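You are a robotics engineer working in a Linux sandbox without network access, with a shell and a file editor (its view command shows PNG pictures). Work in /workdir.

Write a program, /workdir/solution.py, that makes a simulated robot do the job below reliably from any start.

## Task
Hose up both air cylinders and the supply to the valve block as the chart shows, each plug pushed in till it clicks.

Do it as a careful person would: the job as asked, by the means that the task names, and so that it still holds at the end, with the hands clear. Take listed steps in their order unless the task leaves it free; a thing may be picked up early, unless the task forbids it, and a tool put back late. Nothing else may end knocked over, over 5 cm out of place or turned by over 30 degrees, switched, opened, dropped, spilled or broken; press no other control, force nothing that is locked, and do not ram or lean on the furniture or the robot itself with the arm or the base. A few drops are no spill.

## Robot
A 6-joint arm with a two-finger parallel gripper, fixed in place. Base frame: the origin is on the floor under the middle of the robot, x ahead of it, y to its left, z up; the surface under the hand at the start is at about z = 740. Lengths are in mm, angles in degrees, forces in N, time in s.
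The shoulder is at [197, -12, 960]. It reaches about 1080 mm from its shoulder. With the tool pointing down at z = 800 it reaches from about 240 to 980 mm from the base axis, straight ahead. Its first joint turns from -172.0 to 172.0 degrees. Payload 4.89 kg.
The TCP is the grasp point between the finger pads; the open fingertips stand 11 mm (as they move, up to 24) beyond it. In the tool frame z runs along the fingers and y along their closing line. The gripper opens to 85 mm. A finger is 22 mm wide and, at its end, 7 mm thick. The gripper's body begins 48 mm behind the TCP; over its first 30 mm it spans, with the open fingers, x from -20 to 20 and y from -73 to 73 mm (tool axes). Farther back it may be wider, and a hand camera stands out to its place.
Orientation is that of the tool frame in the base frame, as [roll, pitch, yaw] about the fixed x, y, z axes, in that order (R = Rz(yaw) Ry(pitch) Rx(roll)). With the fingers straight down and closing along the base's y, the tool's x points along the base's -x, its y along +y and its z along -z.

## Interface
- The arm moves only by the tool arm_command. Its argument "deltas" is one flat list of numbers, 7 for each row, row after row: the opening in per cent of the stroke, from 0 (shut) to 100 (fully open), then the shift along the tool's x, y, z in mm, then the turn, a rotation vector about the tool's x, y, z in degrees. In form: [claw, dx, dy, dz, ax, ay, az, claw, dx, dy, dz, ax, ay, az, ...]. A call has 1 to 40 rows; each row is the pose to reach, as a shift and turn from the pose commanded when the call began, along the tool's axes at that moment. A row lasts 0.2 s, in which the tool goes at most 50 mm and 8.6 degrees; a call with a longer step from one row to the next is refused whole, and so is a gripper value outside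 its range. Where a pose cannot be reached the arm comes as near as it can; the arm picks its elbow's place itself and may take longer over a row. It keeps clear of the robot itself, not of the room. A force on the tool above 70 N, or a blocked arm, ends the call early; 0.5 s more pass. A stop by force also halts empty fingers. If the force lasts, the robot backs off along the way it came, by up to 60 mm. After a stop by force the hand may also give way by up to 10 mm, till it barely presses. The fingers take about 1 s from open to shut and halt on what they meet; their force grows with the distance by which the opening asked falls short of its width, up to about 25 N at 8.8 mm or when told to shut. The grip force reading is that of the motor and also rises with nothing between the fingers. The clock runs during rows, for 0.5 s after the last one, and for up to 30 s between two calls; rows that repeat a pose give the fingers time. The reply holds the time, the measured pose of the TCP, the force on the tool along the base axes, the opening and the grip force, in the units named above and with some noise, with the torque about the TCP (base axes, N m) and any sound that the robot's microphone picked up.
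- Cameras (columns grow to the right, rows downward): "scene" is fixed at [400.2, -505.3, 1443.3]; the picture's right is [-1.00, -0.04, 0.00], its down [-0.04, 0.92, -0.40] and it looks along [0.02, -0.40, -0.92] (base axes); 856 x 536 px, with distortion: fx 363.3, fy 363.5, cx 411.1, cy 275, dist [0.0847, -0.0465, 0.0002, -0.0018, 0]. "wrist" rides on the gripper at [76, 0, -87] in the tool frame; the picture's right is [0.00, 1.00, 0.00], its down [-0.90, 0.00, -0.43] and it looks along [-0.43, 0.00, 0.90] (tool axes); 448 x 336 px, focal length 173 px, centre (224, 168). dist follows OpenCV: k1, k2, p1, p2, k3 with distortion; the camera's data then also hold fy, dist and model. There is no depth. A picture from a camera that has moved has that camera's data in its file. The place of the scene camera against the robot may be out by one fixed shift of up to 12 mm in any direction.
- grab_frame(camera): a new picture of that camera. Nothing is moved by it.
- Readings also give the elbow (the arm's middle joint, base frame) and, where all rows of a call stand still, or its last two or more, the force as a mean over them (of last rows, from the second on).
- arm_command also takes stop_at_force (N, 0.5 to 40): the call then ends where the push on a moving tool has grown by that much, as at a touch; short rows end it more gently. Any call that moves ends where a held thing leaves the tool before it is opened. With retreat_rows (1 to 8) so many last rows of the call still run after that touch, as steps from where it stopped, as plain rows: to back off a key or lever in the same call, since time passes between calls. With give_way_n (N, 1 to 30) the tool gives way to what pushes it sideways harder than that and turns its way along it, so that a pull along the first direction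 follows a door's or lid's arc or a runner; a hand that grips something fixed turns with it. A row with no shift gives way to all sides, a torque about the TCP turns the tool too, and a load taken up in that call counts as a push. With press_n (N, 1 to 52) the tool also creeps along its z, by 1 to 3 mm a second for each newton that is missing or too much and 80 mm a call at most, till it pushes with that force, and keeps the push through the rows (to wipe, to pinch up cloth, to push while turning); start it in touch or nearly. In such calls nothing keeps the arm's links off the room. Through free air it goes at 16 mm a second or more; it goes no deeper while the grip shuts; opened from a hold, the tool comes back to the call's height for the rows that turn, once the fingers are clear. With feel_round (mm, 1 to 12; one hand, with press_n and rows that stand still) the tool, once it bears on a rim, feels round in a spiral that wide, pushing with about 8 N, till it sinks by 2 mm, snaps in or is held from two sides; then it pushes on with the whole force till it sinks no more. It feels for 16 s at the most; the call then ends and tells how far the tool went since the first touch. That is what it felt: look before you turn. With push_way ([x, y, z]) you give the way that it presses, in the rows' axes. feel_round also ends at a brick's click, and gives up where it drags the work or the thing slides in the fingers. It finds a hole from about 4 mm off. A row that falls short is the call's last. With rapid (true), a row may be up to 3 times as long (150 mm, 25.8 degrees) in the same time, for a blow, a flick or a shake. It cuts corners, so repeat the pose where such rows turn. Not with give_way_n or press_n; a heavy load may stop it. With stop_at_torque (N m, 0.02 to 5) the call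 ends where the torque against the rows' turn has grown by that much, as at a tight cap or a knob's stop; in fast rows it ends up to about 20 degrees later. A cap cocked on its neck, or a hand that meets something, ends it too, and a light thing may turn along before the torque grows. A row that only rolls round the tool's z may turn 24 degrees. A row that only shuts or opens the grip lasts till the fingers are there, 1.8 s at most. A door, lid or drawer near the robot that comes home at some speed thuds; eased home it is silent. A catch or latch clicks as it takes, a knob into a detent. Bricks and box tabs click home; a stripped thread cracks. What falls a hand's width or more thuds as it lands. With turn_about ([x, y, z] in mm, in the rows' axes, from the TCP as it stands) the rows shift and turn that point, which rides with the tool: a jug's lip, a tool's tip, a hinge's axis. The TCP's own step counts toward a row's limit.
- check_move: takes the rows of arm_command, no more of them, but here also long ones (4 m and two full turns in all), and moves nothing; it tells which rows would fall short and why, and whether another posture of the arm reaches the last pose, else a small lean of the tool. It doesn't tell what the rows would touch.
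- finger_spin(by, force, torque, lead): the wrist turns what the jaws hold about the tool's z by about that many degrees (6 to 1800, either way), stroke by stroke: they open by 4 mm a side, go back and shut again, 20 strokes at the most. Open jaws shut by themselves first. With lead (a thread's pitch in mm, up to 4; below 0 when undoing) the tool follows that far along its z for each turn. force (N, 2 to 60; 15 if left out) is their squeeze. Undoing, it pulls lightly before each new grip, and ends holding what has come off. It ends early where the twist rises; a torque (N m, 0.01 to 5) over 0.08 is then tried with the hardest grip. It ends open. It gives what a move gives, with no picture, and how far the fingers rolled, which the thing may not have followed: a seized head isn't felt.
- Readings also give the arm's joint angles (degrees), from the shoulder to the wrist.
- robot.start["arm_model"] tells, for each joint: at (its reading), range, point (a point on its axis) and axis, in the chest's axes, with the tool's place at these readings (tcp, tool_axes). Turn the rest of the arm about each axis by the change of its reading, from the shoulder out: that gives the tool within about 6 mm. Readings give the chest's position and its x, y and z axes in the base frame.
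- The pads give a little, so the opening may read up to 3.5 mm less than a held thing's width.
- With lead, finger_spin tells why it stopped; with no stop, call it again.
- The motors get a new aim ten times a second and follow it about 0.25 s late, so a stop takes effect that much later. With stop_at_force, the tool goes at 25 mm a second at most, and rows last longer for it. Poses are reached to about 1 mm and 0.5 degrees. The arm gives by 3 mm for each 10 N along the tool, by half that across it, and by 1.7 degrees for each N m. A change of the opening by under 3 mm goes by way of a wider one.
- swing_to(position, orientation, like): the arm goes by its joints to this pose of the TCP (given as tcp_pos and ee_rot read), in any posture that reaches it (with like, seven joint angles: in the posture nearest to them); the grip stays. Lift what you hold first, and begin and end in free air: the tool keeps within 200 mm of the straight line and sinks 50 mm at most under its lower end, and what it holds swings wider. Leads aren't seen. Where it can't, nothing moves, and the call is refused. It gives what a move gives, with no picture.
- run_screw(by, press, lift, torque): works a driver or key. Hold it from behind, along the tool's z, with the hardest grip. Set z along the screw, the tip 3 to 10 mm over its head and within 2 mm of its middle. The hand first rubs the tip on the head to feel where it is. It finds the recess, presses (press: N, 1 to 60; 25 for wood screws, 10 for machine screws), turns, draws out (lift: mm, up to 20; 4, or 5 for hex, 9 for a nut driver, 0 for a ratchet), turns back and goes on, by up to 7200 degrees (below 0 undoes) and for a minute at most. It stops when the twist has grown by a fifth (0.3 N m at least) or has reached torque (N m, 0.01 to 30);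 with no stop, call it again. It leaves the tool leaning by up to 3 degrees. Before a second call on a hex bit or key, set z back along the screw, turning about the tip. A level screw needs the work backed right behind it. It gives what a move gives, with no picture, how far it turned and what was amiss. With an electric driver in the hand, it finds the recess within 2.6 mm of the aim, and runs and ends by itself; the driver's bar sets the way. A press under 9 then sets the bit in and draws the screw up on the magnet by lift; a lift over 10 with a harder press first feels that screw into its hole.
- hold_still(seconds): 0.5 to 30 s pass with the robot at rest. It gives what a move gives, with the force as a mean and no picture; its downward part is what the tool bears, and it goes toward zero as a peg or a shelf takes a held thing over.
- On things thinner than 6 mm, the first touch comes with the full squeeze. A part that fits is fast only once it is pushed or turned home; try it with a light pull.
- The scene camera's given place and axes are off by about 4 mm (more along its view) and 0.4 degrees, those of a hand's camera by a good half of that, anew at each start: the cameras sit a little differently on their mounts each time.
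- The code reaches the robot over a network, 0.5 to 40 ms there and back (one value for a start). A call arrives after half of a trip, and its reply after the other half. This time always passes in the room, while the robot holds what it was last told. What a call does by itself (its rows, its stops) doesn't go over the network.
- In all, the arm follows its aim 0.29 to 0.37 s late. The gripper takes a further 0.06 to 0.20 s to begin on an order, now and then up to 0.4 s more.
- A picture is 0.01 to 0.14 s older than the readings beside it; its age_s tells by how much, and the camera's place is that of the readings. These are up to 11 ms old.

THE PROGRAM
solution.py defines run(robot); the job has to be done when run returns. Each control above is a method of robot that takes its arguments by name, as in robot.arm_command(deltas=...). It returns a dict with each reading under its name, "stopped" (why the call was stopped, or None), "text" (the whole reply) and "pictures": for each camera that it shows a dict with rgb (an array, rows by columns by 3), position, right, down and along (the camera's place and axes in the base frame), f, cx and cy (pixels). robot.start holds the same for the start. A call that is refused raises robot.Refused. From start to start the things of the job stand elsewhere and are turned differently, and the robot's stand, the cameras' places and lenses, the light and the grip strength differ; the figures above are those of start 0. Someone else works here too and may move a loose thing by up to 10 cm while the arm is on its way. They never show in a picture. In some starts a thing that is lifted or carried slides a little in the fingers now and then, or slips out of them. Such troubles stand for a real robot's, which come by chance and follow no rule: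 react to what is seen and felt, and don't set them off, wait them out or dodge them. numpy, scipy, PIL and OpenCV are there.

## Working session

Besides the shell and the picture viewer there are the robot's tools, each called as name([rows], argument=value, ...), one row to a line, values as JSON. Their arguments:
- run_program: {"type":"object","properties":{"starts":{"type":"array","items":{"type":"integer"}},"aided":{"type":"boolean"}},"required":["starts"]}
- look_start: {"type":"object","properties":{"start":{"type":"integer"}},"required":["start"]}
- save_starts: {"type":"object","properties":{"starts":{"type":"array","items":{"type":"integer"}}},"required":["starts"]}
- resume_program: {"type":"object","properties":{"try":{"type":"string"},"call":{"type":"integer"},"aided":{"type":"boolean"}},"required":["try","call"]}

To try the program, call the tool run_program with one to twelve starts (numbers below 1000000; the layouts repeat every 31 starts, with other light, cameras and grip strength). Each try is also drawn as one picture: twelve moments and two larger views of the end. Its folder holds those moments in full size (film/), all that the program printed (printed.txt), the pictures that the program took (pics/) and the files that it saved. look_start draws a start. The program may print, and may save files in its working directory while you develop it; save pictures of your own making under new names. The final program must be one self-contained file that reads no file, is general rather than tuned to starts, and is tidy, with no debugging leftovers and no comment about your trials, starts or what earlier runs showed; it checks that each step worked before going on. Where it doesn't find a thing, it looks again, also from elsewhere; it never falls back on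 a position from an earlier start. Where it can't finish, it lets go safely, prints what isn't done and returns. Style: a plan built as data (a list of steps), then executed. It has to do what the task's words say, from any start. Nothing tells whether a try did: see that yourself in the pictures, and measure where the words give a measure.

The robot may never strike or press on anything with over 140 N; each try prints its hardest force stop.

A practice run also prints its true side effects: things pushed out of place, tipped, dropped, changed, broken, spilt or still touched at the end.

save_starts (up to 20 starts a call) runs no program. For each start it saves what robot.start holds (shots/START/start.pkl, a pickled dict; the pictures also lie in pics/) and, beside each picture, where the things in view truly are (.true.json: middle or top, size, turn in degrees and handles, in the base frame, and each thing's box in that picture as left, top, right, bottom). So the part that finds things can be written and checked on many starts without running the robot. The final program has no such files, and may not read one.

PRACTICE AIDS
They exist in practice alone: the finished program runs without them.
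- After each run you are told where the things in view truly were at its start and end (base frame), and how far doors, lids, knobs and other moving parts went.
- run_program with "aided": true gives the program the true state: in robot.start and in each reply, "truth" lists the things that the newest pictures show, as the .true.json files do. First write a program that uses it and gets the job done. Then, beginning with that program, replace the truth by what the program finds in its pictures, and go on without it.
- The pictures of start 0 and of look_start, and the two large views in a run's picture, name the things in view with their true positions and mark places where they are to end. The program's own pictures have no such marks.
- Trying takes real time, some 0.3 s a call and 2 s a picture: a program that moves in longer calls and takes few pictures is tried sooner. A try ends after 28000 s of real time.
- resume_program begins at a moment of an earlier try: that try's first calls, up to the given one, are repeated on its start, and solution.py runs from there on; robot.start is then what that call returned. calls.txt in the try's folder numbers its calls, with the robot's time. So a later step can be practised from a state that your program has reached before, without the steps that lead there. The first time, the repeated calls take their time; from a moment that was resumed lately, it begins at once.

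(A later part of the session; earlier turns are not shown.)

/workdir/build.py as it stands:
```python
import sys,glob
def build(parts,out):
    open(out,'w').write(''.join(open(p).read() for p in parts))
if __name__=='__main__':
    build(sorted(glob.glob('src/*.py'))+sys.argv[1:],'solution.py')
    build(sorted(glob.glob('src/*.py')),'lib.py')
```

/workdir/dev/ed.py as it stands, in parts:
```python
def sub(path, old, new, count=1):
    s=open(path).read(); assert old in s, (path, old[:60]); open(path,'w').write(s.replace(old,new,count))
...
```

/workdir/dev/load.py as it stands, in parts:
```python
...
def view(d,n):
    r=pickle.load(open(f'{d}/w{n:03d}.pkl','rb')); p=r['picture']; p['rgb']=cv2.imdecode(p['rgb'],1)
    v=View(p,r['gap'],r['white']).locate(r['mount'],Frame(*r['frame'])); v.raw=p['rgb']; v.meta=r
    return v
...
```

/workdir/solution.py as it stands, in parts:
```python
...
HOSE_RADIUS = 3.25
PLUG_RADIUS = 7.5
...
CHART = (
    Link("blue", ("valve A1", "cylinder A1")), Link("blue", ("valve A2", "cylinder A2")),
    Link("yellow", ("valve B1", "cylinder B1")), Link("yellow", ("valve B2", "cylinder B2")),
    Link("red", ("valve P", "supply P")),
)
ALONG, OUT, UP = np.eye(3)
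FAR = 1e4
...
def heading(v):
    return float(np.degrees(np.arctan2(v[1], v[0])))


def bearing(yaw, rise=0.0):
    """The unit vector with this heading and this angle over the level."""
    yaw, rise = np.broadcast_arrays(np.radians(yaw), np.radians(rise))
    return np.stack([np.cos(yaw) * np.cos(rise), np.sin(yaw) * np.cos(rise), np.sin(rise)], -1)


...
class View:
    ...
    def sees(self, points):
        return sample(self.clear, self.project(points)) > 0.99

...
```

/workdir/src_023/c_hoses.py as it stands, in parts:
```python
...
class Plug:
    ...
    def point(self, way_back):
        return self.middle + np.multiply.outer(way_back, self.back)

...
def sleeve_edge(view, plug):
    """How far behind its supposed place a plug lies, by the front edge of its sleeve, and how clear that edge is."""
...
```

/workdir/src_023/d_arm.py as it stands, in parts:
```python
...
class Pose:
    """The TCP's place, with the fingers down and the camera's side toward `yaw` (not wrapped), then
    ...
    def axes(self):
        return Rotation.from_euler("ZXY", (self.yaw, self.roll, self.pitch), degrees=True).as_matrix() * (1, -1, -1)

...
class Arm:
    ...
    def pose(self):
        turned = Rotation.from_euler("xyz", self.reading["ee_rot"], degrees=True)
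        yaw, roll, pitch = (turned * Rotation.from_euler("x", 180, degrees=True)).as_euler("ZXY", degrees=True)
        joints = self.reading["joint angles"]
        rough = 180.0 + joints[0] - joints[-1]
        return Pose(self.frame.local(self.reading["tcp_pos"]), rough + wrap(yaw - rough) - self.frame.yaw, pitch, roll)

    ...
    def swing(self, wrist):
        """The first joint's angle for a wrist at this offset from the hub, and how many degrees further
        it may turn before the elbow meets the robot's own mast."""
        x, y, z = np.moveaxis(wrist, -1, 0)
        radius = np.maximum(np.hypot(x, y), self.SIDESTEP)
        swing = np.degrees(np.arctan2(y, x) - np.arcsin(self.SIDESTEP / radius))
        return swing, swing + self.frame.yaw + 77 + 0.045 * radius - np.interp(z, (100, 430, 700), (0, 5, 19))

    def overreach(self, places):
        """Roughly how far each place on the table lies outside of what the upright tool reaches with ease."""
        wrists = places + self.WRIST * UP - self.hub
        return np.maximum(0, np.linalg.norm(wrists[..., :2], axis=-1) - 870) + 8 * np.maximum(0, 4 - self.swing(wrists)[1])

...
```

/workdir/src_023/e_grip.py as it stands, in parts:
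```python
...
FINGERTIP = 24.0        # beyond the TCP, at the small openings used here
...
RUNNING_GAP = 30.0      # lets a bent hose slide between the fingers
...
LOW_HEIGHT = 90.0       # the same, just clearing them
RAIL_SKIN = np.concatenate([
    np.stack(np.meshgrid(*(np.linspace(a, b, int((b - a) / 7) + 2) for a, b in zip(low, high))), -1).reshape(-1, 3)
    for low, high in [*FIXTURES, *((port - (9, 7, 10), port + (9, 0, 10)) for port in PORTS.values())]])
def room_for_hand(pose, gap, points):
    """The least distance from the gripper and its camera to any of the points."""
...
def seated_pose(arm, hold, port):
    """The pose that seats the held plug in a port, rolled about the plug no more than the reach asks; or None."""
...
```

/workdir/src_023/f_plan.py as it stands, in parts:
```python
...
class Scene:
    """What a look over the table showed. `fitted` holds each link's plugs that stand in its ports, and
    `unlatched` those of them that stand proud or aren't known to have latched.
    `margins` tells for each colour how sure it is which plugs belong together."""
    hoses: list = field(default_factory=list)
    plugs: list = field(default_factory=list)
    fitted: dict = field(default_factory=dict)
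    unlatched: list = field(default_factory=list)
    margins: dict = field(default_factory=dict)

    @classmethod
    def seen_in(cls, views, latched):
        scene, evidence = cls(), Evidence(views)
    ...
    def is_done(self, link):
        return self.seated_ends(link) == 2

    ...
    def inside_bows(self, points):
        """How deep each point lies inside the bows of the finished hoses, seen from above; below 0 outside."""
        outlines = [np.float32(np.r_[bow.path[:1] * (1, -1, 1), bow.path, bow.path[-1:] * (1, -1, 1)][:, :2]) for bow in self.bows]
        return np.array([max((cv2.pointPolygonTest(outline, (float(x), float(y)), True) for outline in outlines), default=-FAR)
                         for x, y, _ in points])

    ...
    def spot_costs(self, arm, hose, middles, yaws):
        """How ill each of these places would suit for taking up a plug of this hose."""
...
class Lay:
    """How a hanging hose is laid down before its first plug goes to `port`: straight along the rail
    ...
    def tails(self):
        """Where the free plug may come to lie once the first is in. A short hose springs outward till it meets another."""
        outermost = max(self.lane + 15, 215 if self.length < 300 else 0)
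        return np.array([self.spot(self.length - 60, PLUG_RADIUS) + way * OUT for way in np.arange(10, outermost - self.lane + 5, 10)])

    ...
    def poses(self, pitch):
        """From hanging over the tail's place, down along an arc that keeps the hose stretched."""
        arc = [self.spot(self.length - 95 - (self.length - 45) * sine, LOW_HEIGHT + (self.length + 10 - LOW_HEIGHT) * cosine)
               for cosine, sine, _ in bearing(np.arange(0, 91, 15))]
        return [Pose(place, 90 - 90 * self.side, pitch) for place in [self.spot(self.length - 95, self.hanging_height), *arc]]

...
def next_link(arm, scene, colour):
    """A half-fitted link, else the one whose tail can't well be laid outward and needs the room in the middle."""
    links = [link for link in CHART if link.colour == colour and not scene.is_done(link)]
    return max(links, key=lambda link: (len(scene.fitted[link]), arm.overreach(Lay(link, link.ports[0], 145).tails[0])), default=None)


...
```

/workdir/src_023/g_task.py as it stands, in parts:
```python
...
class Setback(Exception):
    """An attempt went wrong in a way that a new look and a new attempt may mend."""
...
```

```bash
cd /workdir && cat src/g_task.py; cat dev/dbg.py
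```

```text
# ------------------------------------------------------------------ the job

OVERVIEWS = [Pose(np.array([x, y, 1080.0]), yaw) for x, y, yaw in
             ((450, -400, 90), (600, -450, 90), (300, -500, 90), (450, -300, 120), (200, -450, 50))]
PORT_VIEWS = [Pose(np.array(place, float), yaw, pitch) for place, yaw, pitch in (
    ((-170, 75, 122), 90, 25), ((-60, 60, 107), 35, 10), ((0, 50, 102), 90, 0), ((60, 60, 107), 145, 10),
    ((0, 90, 107), 90, 35), ((190, 75, 122), 90, 25), ((300, 70, 122), 115, 20))]
TABLE_VIEWS = [Pose(np.array([x, y, 195.0]), 90.0) for x, y in (
    (360, 20), (110, 10), (-110, 30), (-340, 10), (-360, 160), (-160, 190), (20, 140), (200, 190), (390, 160))]
PARKED = Pose(np.array([0.0, 190.0, 300.0]), 90.0)
# Aims at a bore, the likeliest first: how far the plug has tipped in the fingers, and a shift up and along.
AIMS = ((0, 0, 0), (3, 0, 0), (0, 1.5, 0), (6, 0, 0), (0, 0, 1.5), (0, 0, -1.5), (0, 3, 0), (9, 0, 0))
PATIENCE = 12           # setbacks in a row after which a step is given up


class Setback(Exception):
    """An attempt went wrong in a way that a new look and a new attempt may mend."""


class Job:
    def __init__(self, robot):
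        self.robot = robot
        self.arm = Arm(robot)
        self.mount = np.zeros(6)
        self.white = None
        self.scene = Scene(fitted={link: [] for link in CHART})
        self.scene_is_fresh = False
        self.latched = set()        # the ports in which a plug clicked or was pressed home again, and held a pull
        self.hold = None
        self.way_back = []          # the poses by which the held thing can be put down safely
        self.failed = []            # where attempts on the present plug have gone wrong
        self.chance = np.random.default_rng(0)

    # ---- looking

    def look(self, pose=None):
        if pose is not None:
            self.arm.move(self.arm.within_reach(pose), rest=2)
        picture = self.robot.grab_frame(camera="wrist")["pictures"]["wrist"]
        return View(picture, self.arm.gap, self.white).locate(self.mount, self.arm.frame)

    def find_ports(self):
        """Find the rail, then measure it and the camera's mount on the ports' bores."""
        for overview in OVERVIEWS:
            self.rise()
            self.arm.frame, self.white = BASE, None
            view = self.look(overview)
            rough = find_rail(view)
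            if rough is None:
                continue
            self.arm.frame, self.white = rough, view.white
            rail, mount, misfits = calibrate([self.look(pose) for pose in PORT_VIEWS], rough)
            if len(misfits) >= 8 and np.median(misfits) < 0.35:
                self.arm.frame, self.mount = rail, mount
                return
        self.rise()
        self.arm.frame = BASE
        raise Setback("the valve block was not found")

    def survey(self):
        """Look over the ports and the table in front of them; after a failure, from other places."""
        self.arm.aim_fingers(85.0)
        poses = TABLE_VIEWS if self.arm.pose.place[1] < 100 else TABLE_VIEWS[::-1]
        scatter = 25.0 * bool(self.failed) * self.chance.uniform((-1, -0.2, -0.5), 1, (len(poses), 3))
        views = [self.look(pose.shifted(by)).witness() for pose, by in zip(poses, scatter)]
        self.scene = Scene.seen_in(views, self.latched)
        self.scene_is_fresh = True

    def look_closely(self, plug, grip):
        """Measure a plug from both sides and from above, on the way to it."""
        self.arm.aim_fingers(grip.gap)
        side = bearing(grip.pose.yaw + 90)
        over = Pose(plug.middle * (1, 1, 0) + 130 * UP, grip.pose.yaw)
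        poses = [over.shifted(way * side) for way in (-75, 75)]
        poses = [pose.shifted(max(0, -10 - pose.place[1]) * OUT) for pose in poses]
        poses.sort(key=lambda pose: np.linalg.norm(pose.place - self.arm.pose.place))
        seen = fit_plug(plug, [self.look(pose).witness() for pose in poses + [grip.entry.drawn_back(65)]])
        if seen.score < 0.7 or not seen.is_like(plug, 14.0):
            raise Setback("the plug is not where it was")
        if abs(seen.rise) < 5 and seen.middle[2] < PLUG_RADIUS + 1.5:
            seen.middle[2], seen.rise = PLUG_RADIUS, 0.0
        return seen

    def check_hold(self):
        """See how far the plug has slid in the fingers, and allow for it."""
        slide, clarity = sleeve_edge(self.look(), self.hold.plug_at(self.arm.pose))
        if clarity < 0.3 or not -9 < slide < 9.5:
            raise Setback("the plug has slid too far in the fingers")
        self.hold = self.hold.slid(slide)

    # ---- handling

    def rise(self):
        """Bring the empty hand up to where it clears the rail and the hoses."""
        pose = self.arm.pose
        if pose.place[2] < 125:
            self.arm.move(pose.drawn_back((125 - pose.place[2]) / -pose.axes[2, 2]), speed=120)

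    def take(self, grip, width):
        """Close the fingers on something of this width. Returns the pose in which they closed."""
        arm = self.arm
        arm.aim_fingers(grip.gap)
        arm.move(grip.entry.drawn_back(18), speed=100)
        arm.settle(grip.entry.drawn_back(17), within=1.0, tries=2)
        poses = [grip.entry, grip.entry.shifted(1.3 * grip.shove), grip.pose] if grip.shove.any() else [grip.pose]
        arm.move(*poses, speed=20, stop_at_force=6)
        if np.linalg.norm(grip.pose.place - arm.pose.place) > 3.5:
            raise Setback("something is in the fingers' way")
        arm.settle(grip.pose, tries=1)
        before = arm.pose
        arm.open_to(0.0)
        if not width - 3.5 < arm.gap < width + 3.0:
            arm.open_to(grip.gap)
            raise Setback("the fingers did not close on the right thing")
        return before

    def carry(self, *poses, speed=130.0, wary=False):
        """Move with something in the fingers; `wary` goes slowly and stops as soon as the hose catches."""
        manner = dict(speed=25.0, stop_at_force=7) if wary else dict(speed=speed, gently=True)
        went = self.arm.move(*map(self.arm.within_reach, poses), **manner)
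        if self.arm.gap < 2.0 or "left the" in (self.arm.reading["stopped"] or ""):
            self.way_back = []
            raise Setback("it slipped out of the fingers")
        if not went or np.linalg.norm(self.arm.force) > 10:
            raise Setback("the hose is caught")

    def let_go(self):
        """Put down whatever the fingers still hold, open them and draw the hand up."""
        arm, way, self.way_back, self.hold = self.arm, self.way_back, [], None
        if way and arm.gap > 2.0:
            arm.move(*map(arm.within_reach, way), speed=25, stop_at_force=6)
        if arm.claw == 0.0:
            arm.open_to(max(arm.gap + 11.5, 20.0))
        self.rise()

    def shift(self, shift):
        """Take a plug that can't be used as it lies into the open."""
        arm = self.arm
        self.failed += [shift.point, shift.goal.place]
        arm.aim_fingers(shift.grip.gap)
        arm.move(arm.within_reach(shift.grip.entry.drawn_back(110)))
        self.take(shift.grip, shift.width)
        self.carry(shift.grip.pose.drawn_back(14), shift.goal.drawn_back(14), wary=True)
        arm.move(shift.goal.drawn_back(1), speed=25, stop_at_force=4)
        if shift.run:
            *run, end = shift.run
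            arm.open_to(RUNNING_GAP)
            arm.move(*run, speed=25, stop_at_force=12)
            arm.move(Pose(np.r_[arm.pose.place[:2], FINGERTIP + 0.7], arm.pose.yaw), speed=10, stop_at_force=3)
            arm.open_to(0.0)
            self.carry(arm.pose.drawn_back(30), speed=30)
            self.carry(end.drawn_back(30), wary=True)
            arm.move(end.drawn_back(2), speed=25, stop_at_force=4)

    def draw_out_and_lay(self, pick, seat):
        """Lift a hose by its plug till it hangs free of the others, lay it down on top of them, and
        turn the plug to its port so low and so slowly that the tail stays where it was laid."""
        start, lay = self.arm.pose, pick.lay
        hanging, *descent = lay.poses(self.hold.pitch)
        lifted = start.drawn_back(50)
        top = Pose(np.array([start.place[0], np.clip(start.place[1], 120, 180), lay.hanging_height - 80]), start.yaw, start.pitch)
        free = top.shifted(np.clip((hanging.place - top.place) @ ALONG, -120, 120) * ALONG + 80 * UP)
        pinned = self.scene.inside_bows(pick.hose.path).max() > -10 or pick.hose.path[:, 1].min() < 5
        self.way_back = [lifted, start.drawn_back(3)]
        self.carry(*(lifted.toward(top, share) for share in (0, 0.33, 0.67, 1.0)), free, wary=pinned)
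        self.way_back = [descent[-1], self.hold.pose_for(lay.spot(-60, PLUG_RADIUS + 4), hanging.yaw)]
        self.carry(self.arm.pose.toward(hanging, 0.5), hanging)
        self.carry(*descent)
        front = seat.shifted(50 * OUT + (LOW_HEIGHT - seat.place[2]) * UP)
        self.carry(front, speed=16)
        self.way_back = [seat.shifted(34 * OUT), front, *self.way_back]

    def bring_round(self, anchor, seat):
        """Carry the free plug of a half-fitted hose round to its port, so that the hose bows outward."""
        start = self.arm.pose
        inward = unit((anchor.point(100.0) - start.place) * (1, 1, 0))
        lifted = start.shifted(25 * inward + (CARRY_HEIGHT - start.place[2]) * UP)
        ahead = seat.shifted(85 * OUT + (CARRY_HEIGHT - seat.place[2]) * UP)
        midway = lifted.toward(ahead, 0.5)
        midway.place[1] = max(midway.place[1], 140.0)
        self.way_back = [start.drawn_back(40), start.drawn_back(3)]
        self.carry(start.drawn_back(20), lifted, midway, ahead, wary=True)
        self.way_back = [seat.shifted(34 * OUT), ahead, midway, lifted, *self.way_back[1:]]

    def push_home(self, port, roll):
        """Find the bore with the held plug and push it in till it latches."""
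        arm, middle = self.arm, PORTS[port] + SEATED * OUT
        self.carry(self.hold.pose_for(middle + 34 * OUT + 3 * UP, 90.0, roll), speed=80)
        for tip, up, along in AIMS:
            seat = self.hold.tipped(tip).pose_for(middle + up * UP + along * ALONG, 90.0, roll)
            ready = seat.shifted(20 * OUT)
            arm.move(ready, speed=30)
            arm.settle(ready, within=0.7)
            arm.nudge(-13 * OUT, speed=10, rest=2)
            if arm.force @ OUT < 9 and self.press(port, seat):
                self.way_back = []
                return
            arm.nudge((1 + max(0, arm.force @ OUT) / 2.5) * OUT, rest=1)
            self.carry(ready, speed=40)
            self.check_hold()
        raise Setback("the plug did not go in")

    def press(self, port, seat):
        """Push a plug that stands in its bore on to the click, and try it with a light pull. True if it holds."""
        arm = self.arm
        self.latched.discard(port)
        for _ in range(6):
            to_go = (arm.pose.place - seat.place) @ OUT
            if arm.clicked or arm.force @ OUT > (24 if to_go < 6 else 13) or to_go < -3.5:
                break
            arm.nudge(-4 * OUT, speed=10, rest=2)
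        deepest, clicked = arm.pose.place, arm.clicked
        if not clicked and (deepest - seat.place) @ OUT > 0:
            return False
        for _ in range(8):
            arm.nudge(np.clip((arm.force @ OUT + 7) / 3.5, 1, 5) * OUT, rest=2)
            if (arm.pose.place - deepest) @ OUT > 6:
                break
            if arm.force @ OUT < -5.5:
                arm.nudge(-4.5 * OUT, rest=1)
                if clicked:
                    self.latched.add(port)
                return True
        return False

    def press_again(self, plug):
        """Seat a plug that stands in its port, with a fresh and square grip."""
        hold = Hold(plug.colour, np.array([-SLEEVE_GRIP, 0.0, 16.5]), 0.0)
        seat = seated_pose(self.arm, hold, plug.port)
        grip = Grip(hold.pose_for(plug.middle, 90.0, seat.roll), 26.0, 0.0, np.zeros(3))
        self.arm.aim_fingers(grip.gap)
        self.arm.move(self.arm.within_reach(grip.pose.drawn_back(80)))
        self.take(grip, 2 * PLUG_RADIUS)
        if not self.press(plug.port, seat):
            raise Setback("the plug did not latch")
        self.latched.add(plug.port)

    def plug_in(self, link):
        """Seat one more end of a link's hose, or bring it nearer to that."""
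        arm, scene, fitted = self.arm, self.scene, self.scene.fitted[link]
        for plug in fitted:
            if plug in scene.unlatched:
                return self.press_again(plug)
        pick = (pick_second_end if fitted else pick_first_end)(arm, scene, link, self.failed)
        if pick is None:
            self.failed.append(PORTS[link.ports[0]])
            raise Setback("no plug of that hose is clearly in sight")
        stubborn = failures_at(pick.plug.middle, self.failed) % 3 == 2
        self.failed.append(pick.plug.middle)
        shift = plan_shift(arm, scene, pick, self.failed) if stubborn or not pick.grip else None
        if pick.grip and not shift:
            seen = self.look_closely(pick.plug, pick.grip)
            pick.grip = grip_for_port(arm, seen, pick.port, scene.around(pick.hose, pick.plug))
            shift = None if pick.grip else plan_shift(arm, scene, pick, self.failed)
        if shift:
            return self.shift(shift)
        if not pick.grip:
            raise Setback("there is no place to take hold of the hose")
        roll = seated_pose(arm, Hold.of(seen, pick.grip.pose.shifted(-pick.grip.shove)), pick.port).roll
        self.hold = Hold.of(seen, self.take(pick.grip, 2 * PLUG_RADIUS).shifted(-pick.grip.shove))
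        seat = self.hold.pose_for(PORTS[pick.port] + SEATED * OUT, 90.0, roll)
        if fitted:
            self.bring_round(fitted[0], seat)
        else:
            self.draw_out_and_lay(pick, seat)
        self.check_hold()
        self.push_home(pick.port, roll)

    # ---- the steps

    def fit(self, colour):
        """Work on the hoses of a colour till a new look shows all their plugs seated."""
        most, attempts, trouble = -1, 0, "its plug is not seated"
        while True:
            if not self.scene_is_fresh:
                self.survey()
            link = next_link(self.arm, self.scene, colour)
            if link is None:
                return
            seated = sum(map(self.scene.seated_ends, CHART))
            if seated > most:
                most, attempts, self.failed = seated, 0, []
            if attempts == PATIENCE:
                raise Setback(f"{link}: {trouble}")
            attempts, self.scene_is_fresh = attempts + 1, False
            try:
                self.plug_in(link)
            except Setback as setback:
                trouble = setback
            finally:
                self.let_go()

    def park(self):
        self.arm.aim_fingers(85.0)
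        self.arm.move(PARKED)


@dataclass(frozen=True)
class Step:
    what: str
    action: object
    arguments: tuple = ()
    vital: bool = False


# The hoses go from the innermost bows outward, so that none bars the way to a port.
PLAN = [
    Step("find the ports", Job.find_ports, vital=True),
    *(Step(f"fit the {colour} hoses", Job.fit, (colour,)) for colour in COLOURS),
    *(Step(f"make good the {colour} hoses", Job.fit, (colour,)) for colour in COLOURS),
    Step("take the hand away", Job.park),
]


def run(robot):
    job = Job(robot)
    for step in PLAN:
        try:
            step.action(job, *step.arguments)
        except (Setback, robot.Refused) as trouble:
            print(f"Could not {step.what} ({trouble}).")
            if step.vital:
                break
    undone = [str(link) for link in CHART if not job.scene.is_done(link)]
    print("Not done: " + "; ".join(undone) if undone else "All five hoses are plugged in at both ends.")


import pickle, os, time, traceback, functools
np.set_printoptions(precision=1, suppress=True, linewidth=200)
KNOWN=['clock','tcp_pos','ee_rot','force','moment','finger_gap','grasp_force','joint angles','elbow',"joints allow a turn about the tool's z of",'chest position','chest axes','mean force']
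LOG=open('log.txt','w',buffering=1); STATE={'n':0,'calls':0,'tag':'','job':None,'quiet':False}
def log(*a): print(*a,file=LOG)
def fmt(x):
    if isinstance(x,Pose): return 'Pose%s%s'%(x.place,x.angles)
    if isinstance(x,Plug): return 'Plug(%s %s y%.0f r%.1f s%.2f)'%(x.colour,x.middle,x.yaw,x.rise,x.score)
    if isinstance(x,Grip): return 'Grip(%s gap %.0f cost %.0f shove %.0f)'%(fmt(x.pose),x.gap,x.cost,np.linalg.norm(x.shove))
    if isinstance(x,Pick): return 'Pick(%s %s %s lane %s)'%(fmt(x.plug),x.port,fmt(x.grip),x.lay and x.lay.lane)
    if isinstance(x,Shift): return 'Shift(%s w%.0f to %s run %s)'%(fmt(x.grip),x.width,fmt(x.goal),x.run and fmt(x.run[-1]))
    if isinstance(x,Hose): return 'Hose(%.1f)'%x.cost
    if isinstance(x,(Scene,View)): return type(x).__name__
    if isinstance(x,(tuple,list)): return '('+', '.join(map(fmt,x))+')'
    if isinstance(x,np.ndarray) and x.ndim==2: return 'curve to %s'%x[-1,:2]
    if isinstance(x,float): return '%.1f'%x
    return str(x)
_send=Arm.send
def send(self,rows,**o):
    r=_send(self,rows,**o); STATE['calls']+=1; L=self.reading
    extra=[x for x in L['text'].split('\n') if x.split(':')[0] not in KNOWN]
    if not STATE['quiet'] or extra or L['stopped']: log('    #%d t%.0f'%(STATE['calls'],L['clock']),fmt(self.pose),'F',self.force,'gap',L['finger_gap'],L['stopped'] or '',extra or '',o or '')
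    return r
Arm.send=send
_look=Job.look
def look(self,pose=None):
    if pose is not None: self.arm.move(self.arm.within_reach(pose),rest=2)
    real=self.robot
    class Spy:
        def grab_frame(s,**k):
            r=real.grab_frame(**k); STATE['calls']+=1; STATE['n']+=1; p=dict(r['pictures']['wrist']); p['rgb']=cv2.imencode('.png',np.ascontiguousarray(p['rgb']))[1]
            pickle.dump(dict(picture=p,gap=self.arm.gap,white=self.white,mount=self.mount,frame=(self.arm.frame.origin,self.arm.frame.yaw),pose=(self.arm.pose.place,*self.arm.pose.angles),hold=self.hold and vars(self.hold)),open('w%03d.pkl'%STATE['n'],'wb'))
            return r
    self.robot=Spy()
    try: return _look(self)
    finally: self.robot=real
Job.look=look
def spy(name,quiet=False):
    f=getattr(Job,name,None)
    if f is None: return
    @functools.wraps(f)
    def g(self,*a,**k):
        n=STATE['n']; q=STATE['quiet']; STATE['quiet']=quiet or q
        if name in('shift','press_again'): STATE.setdefault('notes',[]).append(name)
        log('>',name,*map(fmt,a),'[call %d]'%STATE['calls'])
        try: r=f(self,*a,**k)
        except Setback as e:
            log('!',name,e,'pics %d-%d'%(n+1,STATE['n']))
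            if name=='plug_in': STATE.setdefault('notes',[]).append(a[0].colour[0]+':'+str(e)[:24])
            raise
        finally: STATE['quiet']=q
        if r is not None or STATE['n']>n: log('<',name,fmt(r),'pics %d-%d'%(n+1,STATE['n']) if STATE['n']>n else '')
        if name=='survey':
            r=self.scene
            log('   ',[(h.ends[0].colour[0],round(float(h.cost),1),h.ends[1].score>0) for h in r.hoses if h.cost>9 or not h.ends[1].score],{c[0]:round(float(m),1) for c,m in r.margins.items()},len(r.plugs),' '.join('%.1f'%p.middle[1] for e in r.fitted.values() for p in e))
            pickle.dump(dict(pics=(n+1,STATE['n']),seated={(l.colour,l.ports):[p.port for p in e] for l,e in r.fitted.items()},hoses=[(h.ends[0].colour,h.path) for h in r.hoses],plugs=[(p.colour,p.middle,p.yaw,p.rise,p.score) for p in r.plugs]),open('s%03d.pkl'%(n+1),'wb'))
            return
        if name=='check_hold': log('    hold',self.hold.middle)
        if name=='find_ports': log('    frame',self.arm.frame,self.mount)
        return r
    setattr(Job,name,g)
for _n in ('find_ports','survey','look_closely'): spy(_n,True)
for _n in ('take','shift','bring_round','draw_out_and_lay','push_home','press','press_again','let_go','plug_in','check_hold'): spy(_n)
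def spyf(name):
    f=globals()[name]
    def g(*a):
        r=f(*a); log('=',name,fmt(r)); return r
    globals()[name]=g
for _n in ('pick_first_end','pick_second_end','plan_shift'): spyf(_n)
_carry=Job.carry
def carry(self,*p,**k):
    try: return _carry(self,*p,**k)
    finally:
        if SNAP and self.hold and self.hold.colour=='red': self.robot.grab_frame(camera='scene'); STATE['calls']+=1
Job.carry=carry
SNAP=False
_run=run
def run(robot):
    t=time.time()
    try: _run(robot)
    except Exception: log(traceback.format_exc()); print(traceback.format_exc()[-600:])
    print('wall %.0f cpu %.0f pics %d'%(time.time()-t,time.process_time(),STATE['n']),STATE.get('notes',''))
```

```bash
cd /workdir && python3 build.py && awk 'length>120{print FILENAME":"FNR": "length": "$0}' src/*.py; python3 - <<'E'
import ast,re,collections
s=open('solution.py').read()
t=ast.parse(s)
defs=set()
for n in ast.walk(t):
    if isinstance(n,(ast.FunctionDef,ast.ClassDef)): defs.add(n.name)
    if isinstance(n,ast.Name) and isinstance(n.ctx,ast.Store): defs.add(n.id)
    if isinstance(n,ast.arg): defs.add(n.arg)
    if isinstance(n,ast.alias): defs.add((n.asname or n.name).split('.')[0])
    if isinstance(n,ast.Attribute) and isinstance(n.ctx,ast.Store): defs.add(n.attr)
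print('once only:',[d for d in defs if len(re.findall(r'\b%s\b'%re.escape(d),s))<2])
# unused locals / args
for f in ast.walk(t):
    if isinstance(f,ast.FunctionDef):
        st={n.id for n in ast.walk(f) if isinstance(n,ast.Name) and isinstance(n.ctx,ast.Store)}|{a.arg for a in f.args.args}
        ld={n.id for n in ast.walk(f) if isinstance(n,ast.Name) and isinstance(n.ctx,ast.Load)}
        u=st-ld-{'_','self','cls'}
        if u: print(f.name,u)
E
cat dev/ed.py
```

```text
src/c_hoses.py:45: 124:         yaws, rises, slides = (v.ravel() for v in np.meshgrid(np.arange(0, 360, 10.0), (-20, 0, 20, 40), (-6, -3, 0, 3, 6)))
src/c_hoses.py:171: 129:     views = sorted((view for view in views if view.sees(plug.middle)), key=lambda view: np.linalg.norm(view.place - plug.middle))
src/c_hoses.py:175: 122:     shifts = [shift for shift, clarity in (sleeve_edge(view, plug) for view in views[:4]) if clarity > 0.3 and shift > -5]
src/d_arm.py:83: 123:         return np.maximum(0, np.linalg.norm(wrists[..., :2], axis=-1) - 870) + 8 * np.maximum(0, 4 - self.swing(wrists)[1])
src/e_grip.py:19: 122:     width = np.interp(up, (20, 21, 38, 45, 60, 80, 105), (half + 7.5, half + 12, half + 12, half + 30, half + 38, 66, 66))
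src/e_grip.py:55: 123:         depths = {min(19.0 - 1.5 * radius, (point[2] - floor - sag) / -axes[2, 2]) for floor in (0.7, 2 * HOSE_RADIUS + 1)}
src/e_grip.py:67: 129:                     grip.cost = (2 * abs(pitch) + 6 * abs(roll) + 3 * max(0, 6 - play) + 1.5 * abs(shove) + 8 * max(0, 4 - depth)
src/f_plan.py:52: 131:         outlines = [np.float32(np.r_[bow.path[:1] * (1, -1, 1), bow.path, bow.path[-1:] * (1, -1, 1)][:, :2]) for bow in self.bows]
src/f_plan.py:53: 127:         return np.array([max((cv2.pointPolygonTest(outline, (float(x), float(y)), True) for outline in outlines), default=-FAR)
src/f_plan.py:98: 123:         """Where the free plug may come to lie once the first is in. A short hose springs outward till it meets another."""
src/f_plan.py:100: 135:         return np.array([self.spot(self.length - 60, PLUG_RADIUS) + way * OUT for way in np.arange(10, outermost - self.lane + 5, 10)])
src/f_plan.py:107: 125:         arc = [self.spot(self.length - 95 - (self.length - 45) * sine, LOW_HEIGHT + (self.length + 10 - LOW_HEIGHT) * cosine)
src/f_plan.py:109: 126:         return [Pose(place, 90 - 90 * self.side, pitch) for place in [self.spot(self.length - 95, self.hanging_height), *arc]]
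src/f_plan.py:140: 134:     return max(links, key=lambda link: (len(scene.fitted[link]), arm.overreach(Lay(link, link.ports[0], 145).tails[0])), default=None)
src/f_plan.py:226: 129:         moves.append((scene.spot_costs(arm, hose, end[None], np.array([heading(back)]))[0] + 6 * max(0, 28 - room), *first, run))
src/f_plan.py:257: 136:             poses = [Pose(np.r_[spot[:2], FINGERTIP + 1.7], pose.yaw + angle) for spot, angle in [(place, by), *run]] if run else [goal]
src/f_plan.py:258: 121:             if (cost < best_cost and all(map(arm.reaches, poses)) and room_for_hand(poses[0], RUNNING_GAP, RAIL_SKIN) > 5
src/g_task.py:163: 130:         top = Pose(np.array([start.place[0], np.clip(start.place[1], 120, 180), lay.hanging_height - 80]), start.yaw, start.pitch)
once only: ['__str__']
def sub(path, old, new, count=1):
    s=open(path).read(); assert old in s, (path, old[:60]); open(path,'w').write(s.replace(old,new,count))
def between(path, a, b, new):
    s=open(path).read(); i=s.index(a); j=s.index(b,i) if b else len(s); open(path,'w').write(s[:i]+new+s[j:])
```

```bash
cd /workdir && python3 - <<'E'
import sys; sys.path.insert(0,'dev')
from ed import sub
c,d,e,f,g=['src/'+n for n in ('c_hoses.py','d_arm.py','e_grip.py','f_plan.py','g_task.py')]
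sub(c,"""        yaws, rises, slides = (v.ravel() for v in np.meshgrid(np.arange(0, 360, 10.0), (-20, 0, 20, 40), (-6, -3, 0, 3, 6)))
""","""        yaws, rises, slides = (v.ravel() for v in np.meshgrid(
            np.arange(0, 360, 10.0), (-20, 0, 20, 40), (-6, -3, 0, 3, 6)))
""")
sub(c,"""    views = sorted((view for view in views if view.sees(plug.middle)), key=lambda view: np.linalg.norm(view.place - plug.middle))
""","""    views = sorted((view for view in views if view.sees(plug.middle)),
                   key=lambda view: np.linalg.norm(view.place - plug.middle))
""")
sub(c,"""    shifts = [shift for shift, clarity in (sleeve_edge(view, plug) for view in views[:4]) if clarity > 0.3 and shift > -5]
""","""    edges = [sleeve_edge(view, plug) for view in views[:4]]
    shifts = [shift for shift, clarity in edges if clarity > 0.3 and shift > -5]
""")
sub(d,"""        return np.maximum(0, np.linalg.norm(wrists[..., :2], axis=-1) - 870) + 8 * np.maximum(0, 4 - self.swing(wrists)[1])
""","""        too_far = np.maximum(0, np.linalg.norm(wrists[..., :2], axis=-1) - 870)
        return too_far + 8 * np.maximum(0, 4 - self.swing(wrists)[1])
""")
sub(e,"""    width = np.interp(up, (20, 21, 38, 45, 60, 80, 105), (half + 7.5, half + 12, half + 12, half + 30, half + 38, 66, 66))
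""","""    width = np.interp(up, (20, 21, 38, 45, 60, 80, 105),
                      (half + 7.5, half + 12, half + 12, half + 30, half + 38, 66, 66))
""")
sub(e,"""        depths = {min(19.0 - 1.5 * radius, (point[2] - floor - sag) / -axes[2, 2]) for floor in (0.7, 2 * HOSE_RADIUS + 1)}
""","""        depths = {min(19.0 - 1.5 * radius, (point[2] - floor - sag) / -axes[2, 2])
                  for floor in (0.7, 2 * HOSE_RADIUS + 1)}
""")
sub(e,"""                    grip.cost = (2 * abs(pitch) + 6 * abs(roll) + 3 * max(0, 6 - play) + 1.5 * abs(shove) + 8 * max(0, 4 - depth)
                                 + 3 * max(0, 7 - hand) + 8 * max(0, 4 + 0.2 * abs(shove) - fingers, 3 - entry))
""","""                    grip.cost = (2 * abs(pitch) + 6 * abs(roll) + 3 * max(0, 6 - play) + 1.5 * abs(shove)
                                 + 8 * max(0, 4 - depth) + 3 * max(0, 7 - hand)
                                 + 8 * max(0, 4 + 0.2 * abs(shove) - fingers, 3 - entry))
""")
sub(f,'''    """What a look over the table showed. `fitted` holds each link's plugs that stand in its ports, and
    `unlatched` those of them that stand proud or aren't known to have latched.
    `margins` tells for each colour how sure it is which plugs belong together."""
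''','''    """What a look over the table showed. `fitted` holds each link's plugs that stand in its ports, and
    `unlatched` those of them that stand proud or aren't known to have latched. `margins` tells for each
    colour how sure it is which plugs belong together."""
''')
sub(f,"""        outlines = [np.float32(np.r_[bow.path[:1] * (1, -1, 1), bow.path, bow.path[-1:] * (1, -1, 1)][:, :2]) for bow in self.bows]
        return np.array([max((cv2.pointPolygonTest(outline, (float(x), float(y)), True) for outline in outlines), default=-FAR)
                         for x, y, _ in points])
""","""        outlines = [np.float32(np.r_[bow.path[:1] * (1, -1, 1), bow.path, bow.path[-1:] * (1, -1, 1)][:, :2])
                    for bow in self.bows]
        return np.array([max((cv2.pointPolygonTest(outline, (float(x), float(y)), True) for outline in outlines),
                             default=-FAR) for x, y, _ in points])
""")
sub(f,'''        """Where the free plug may come to lie once the first is in. A short hose springs outward till it meets another."""
''','''        """Where the free plug may come to lie once the first is in. A short hose springs outward."""
''')
sub(f,"""        return np.array([self.spot(self.length - 60, PLUG_RADIUS) + way * OUT for way in np.arange(10, outermost - self.lane + 5, 10)])
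""","""        return self.spot(self.length - 60, PLUG_RADIUS) + np.outer(np.arange(10, outermost - self.lane + 5, 10), OUT)
""")
sub(f,"""        arc = [self.spot(self.length - 95 - (self.length - 45) * sine, LOW_HEIGHT + (self.length + 10 - LOW_HEIGHT) * cosine)
               for cosine, sine, _ in bearing(np.arange(0, 91, 15))]
        return [Pose(place, 90 - 90 * self.side, pitch) for place in [self.spot(self.length - 95, self.hanging_height), *arc]]
""","""        top, across, down = self.length - 95, self.length - 45, self.length + 10 - LOW_HEIGHT
        arc = [self.spot(top - across * sine, LOW_HEIGHT + down * cosine)
               for cosine, sine, _ in bearing(np.arange(0, 91, 15))]
        return [Pose(place, 90 - 90 * self.side, pitch) for place in [self.spot(top, self.hanging_height), *arc]]
""")
sub(f,"""    links = [link for link in CHART if link.colour == colour and not scene.is_done(link)]
    return max(links, key=lambda link: (len(scene.fitted[link]), arm.overreach(Lay(link, link.ports[0], 145).tails[0])), default=None)
""","""    def urgency(link):
        return len(scene.fitted[link]), arm.overreach(Lay(link, link.ports[0], 145).tails[0])

    return max((link for link in CHART if link.colour == colour and not scene.is_done(link)), key=urgency, default=None)
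""")
sub(f,"""        moves.append((scene.spot_costs(arm, hose, end[None], np.array([heading(back)]))[0] + 6 * max(0, 28 - room), *first, run))
""","""        cost = scene.spot_costs(arm, hose, end[None], np.array([heading(back)]))[0] + 6 * max(0, 28 - room)
        moves.append((cost, *first, run))
""")
sub(f,"""            poses = [Pose(np.r_[spot[:2], FINGERTIP + 1.7], pose.yaw + angle) for spot, angle in [(place, by), *run]] if run else [goal]
            if (cost < best_cost and all(map(arm.reaches, poses)) and room_for_hand(poses[0], RUNNING_GAP, RAIL_SKIN) > 5
                    and scene.inside_bows([place])[0] < -15):
""","""            poses = [Pose(np.r_[spot[:2], FINGERTIP + 1.7], pose.yaw + angle)
                     for spot, angle in [(place, by), *run]] if run else [goal]
            if (cost < best_cost and all(map(arm.reaches, poses))
                    and room_for_hand(poses[0], RUNNING_GAP, RAIL_SKIN) > 5 and scene.inside_bows([place])[0] < -15):
""")
sub(g,"""        top = Pose(np.array([start.place[0], np.clip(start.place[1], 120, 180), lay.hanging_height - 80]), start.yaw, start.pitch)
""","""        top = Pose(np.array([start.place[0], np.clip(start.place[1], 120, 180), lay.hanging_height - 80]),
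                   start.yaw, start.pitch)
""")
sub(g,"""        seat = seated_pose(self.arm, hold, plug.port)
        grip =""","""        seat = seated_pose(self.arm, hold, plug.port)
        if seat is None:
            raise Setback("the plug is out of reach")
        grip =""")
sub(g,"PATIENCE = 12           # setbacks in a row after which a step is given up","PATIENCE = 16           # attempts on one plug after which a step is given up")
E
python3 build.py && awk 'length>120{print FILENAME":"FNR": "length": "$0}' src/*.py; python3 -c "import lib; print('ok')"; grep -n -i -E "open\(|pickle|debug|trial|start [0-9]|truth" solution.py; cat dev/t6.py | head -40; ls runs/023* | head -20
```

```text
ok
from load import *
for a in sys.argv[1:]:
    d,n=a.split(':'); t=time.time(); job,sc,V=replay('runs/'+d,int(n)); t1=time.time()
    link=next(filter(None,(next_link(job.arm,sc,c) for c in COLOURS)))
    pick=(pick_second_end if sc.fitted[link] else pick_first_end)(job.arm,sc,link,[np.zeros(3)])
    print(a,link,fmt(pick),'t %.1f %.1f'%(t1-t,time.time()-t1))
    if pick and not pick.grip: t=time.time(); print('     ',fmt(plan_shift(job.arm,sc,pick,[])),'t %.1f'%(time.time()-t))
runs/023_start165:
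calls.txt
film
film.png
log.txt
pics
printed.txt
s009.pkl
s021.pkl
s034.pkl
s046.pkl
s059.pkl
s072.pkl
s085.pkl
s098.pkl
s111.pkl
s124.pkl
s137.pkl
s150.pkl
s163.pkl
```

```bash
cd /workdir && A="023_start165:9 023_start165:21 023_start165:59 023_start165:85 023_start178:9"; ls runs/023_start178/s*.pkl | head -30 | tr '\n' ' '; echo; PYTHONPATH=dev:. python3 dev/t6.py $A | sed 's/ t [0-9. ]*$//' > /tmp/new.txt; cat src_023/*.py > lib.py; PYTHONPATH=dev:. python3 dev/t6.py $A | sed 's/ t [0-9. ]*$//' > /tmp/old.txt; python3 build.py; diff /tmp/old.txt /tmp/new.txt && echo same; cat /tmp/new.txt | cut -c1-200; tail -5 solution.py
```

```text
runs/023_start178/s009.pkl runs/023_start178/s022.pkl runs/023_start178/s031.pkl runs/023_start178/s040.pkl runs/023_start178/s049.pkl runs/023_start178/s058.pkl runs/023_start178/s067.pkl runs/023_start178/s080.pkl runs/023_start178/s093.pkl runs/023_start178/s106.pkl runs/023_start178/s119.pkl runs/023_start178/s132.pkl runs/023_start178/s144.pkl runs/023_start178/s157.pkl runs/023_start178/s169.pkl runs/023_start178/s182.pkl runs/023_start178/s195.pkl runs/023_start178/s208.pkl 
same
            print(f"Could not {step.what} ({trouble}).")
            if step.vital:
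                break
    undone = [str(link) for link in CHART if not job.scene.is_done(link)]
    print("Not done: " + "; ".join(undone) if undone else "All five hoses are plugged in at both ends.")Traceback (most recent call last):
  File "/workdir/dev/t6.py", line 1, in <module>
    from load import *
  File "/workdir/dev/load.py", line 2, in <module>
    from lib import *
  File "/workdir/lib.py", line 10, in <module>
    import cv2
ModuleNotFoundError: No module named 'cv2'
Traceback (most recent call last):
  File "/workdir/dev/t6.py", line 1, in <module>
    from load import *
  File "/workdir/dev/load.py", line 2, in <module>
    from lib import *
  File "/workdir/lib.py", line 10, in <module>
    import cv2
ModuleNotFoundError: No module named 'cv2'
```

```bash
cd /workdir && export PYTHONPATH=$PYTHONPATH:/workdir/dev:/workdir; A="023_start165:9 023_start165:21 023_start165:59 023_start165:85 023_start178:9 023_start178:22 023_start178:40"; python3 dev/t6.py $A | sed 's/ t [0-9. ]*$//' > /tmp/new.txt; cat src_023/*.py > lib.py; python3 dev/t6.py $A | sed 's/ t [0-9. ]*$//' > /tmp/old.txt; python3 build.py; wc -l /tmp/old.txt /tmp/new.txt; diff /tmp/old.txt /tmp/new.txt && echo same; cut -c1-200 /tmp/new.txt; cmp lib.py solution.py && echo plain
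```

```text
   9 /tmp/old.txt
   9 /tmp/new.txt
  18 total
same
023_start165:9 the blue hose from valve A2 to cylinder A2 Pick(Plug(blue [-80.   81.3   7.6] y174 r2.5 s0.97) cylinder A2 Grip(Pose[-90.5  96.4  24.7][174.4   0.    0. ] gap 27 cost 26 shove 14) lane 
023_start165:21 the blue hose from valve A2 to cylinder A2 Pick(Plug(blue [-78.9  92.    7.3] y179 r1.1 s0.97) cylinder A2 Grip(Pose[-90.9  92.2  24.7][178.8   0.    0. ] gap 23 cost 6 shove 0) lane 1
023_start165:59 the blue hose from valve A1 to cylinder A1 Pick(Plug(blue [-398.5  108.4    7.5] y355 r1.3 s0.98) valve A1 Grip(Pose[-376.3  106.7   27.1][-4.6 28.   0. ] gap 39 cost 71 shove 0) lane 
023_start165:85 the yellow hose from valve B2 to cylinder B2 Pick(Plug(yellow [294.1  53.3   7.9] y179 r0.1 s0.98) cylinder B2 Grip(Pose[282.1  53.5  24.7][179.1   0.    0. ] gap 39 cost 0 shove 0) la
023_start178:9 the blue hose from valve A1 to cylinder A1 Pick(Plug(blue [-273.7   56.4    7.3] y0 r1.2 s0.97) valve A1 Grip(Pose[-261.7   56.4   24.7][0.1 0.  0. ] gap 27 cost 8 shove 0) lane 200)
023_start178:22 the blue hose from valve A1 to cylinder A1 Pick(Plug(blue [259.  233.4   8. ] y206 r-0.6 s0.97) cylinder A1 None lane None)
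      Shift(Grip(Pose[221.3 215.2  24.7][207.   0.   0.] gap 12 cost 29 shove 0) w6 to Pose[246.3 166.6  24.7][180.   0.   0.] run [])
023_start178:40 the blue hose from valve A1 to cylinder A1 Pick(Plug(blue [258.  231.7   7.7] y205 r0.7 s0.97) cylinder A1 None lane None)
      Shift(Grip(Pose[180.2 193.   31.5][212.   0.   0.] gap 30 cost 26 shove 0) w6 to Pose[201.3 166.4  31.5][180.9   0.    0. ] run [])
plain
```

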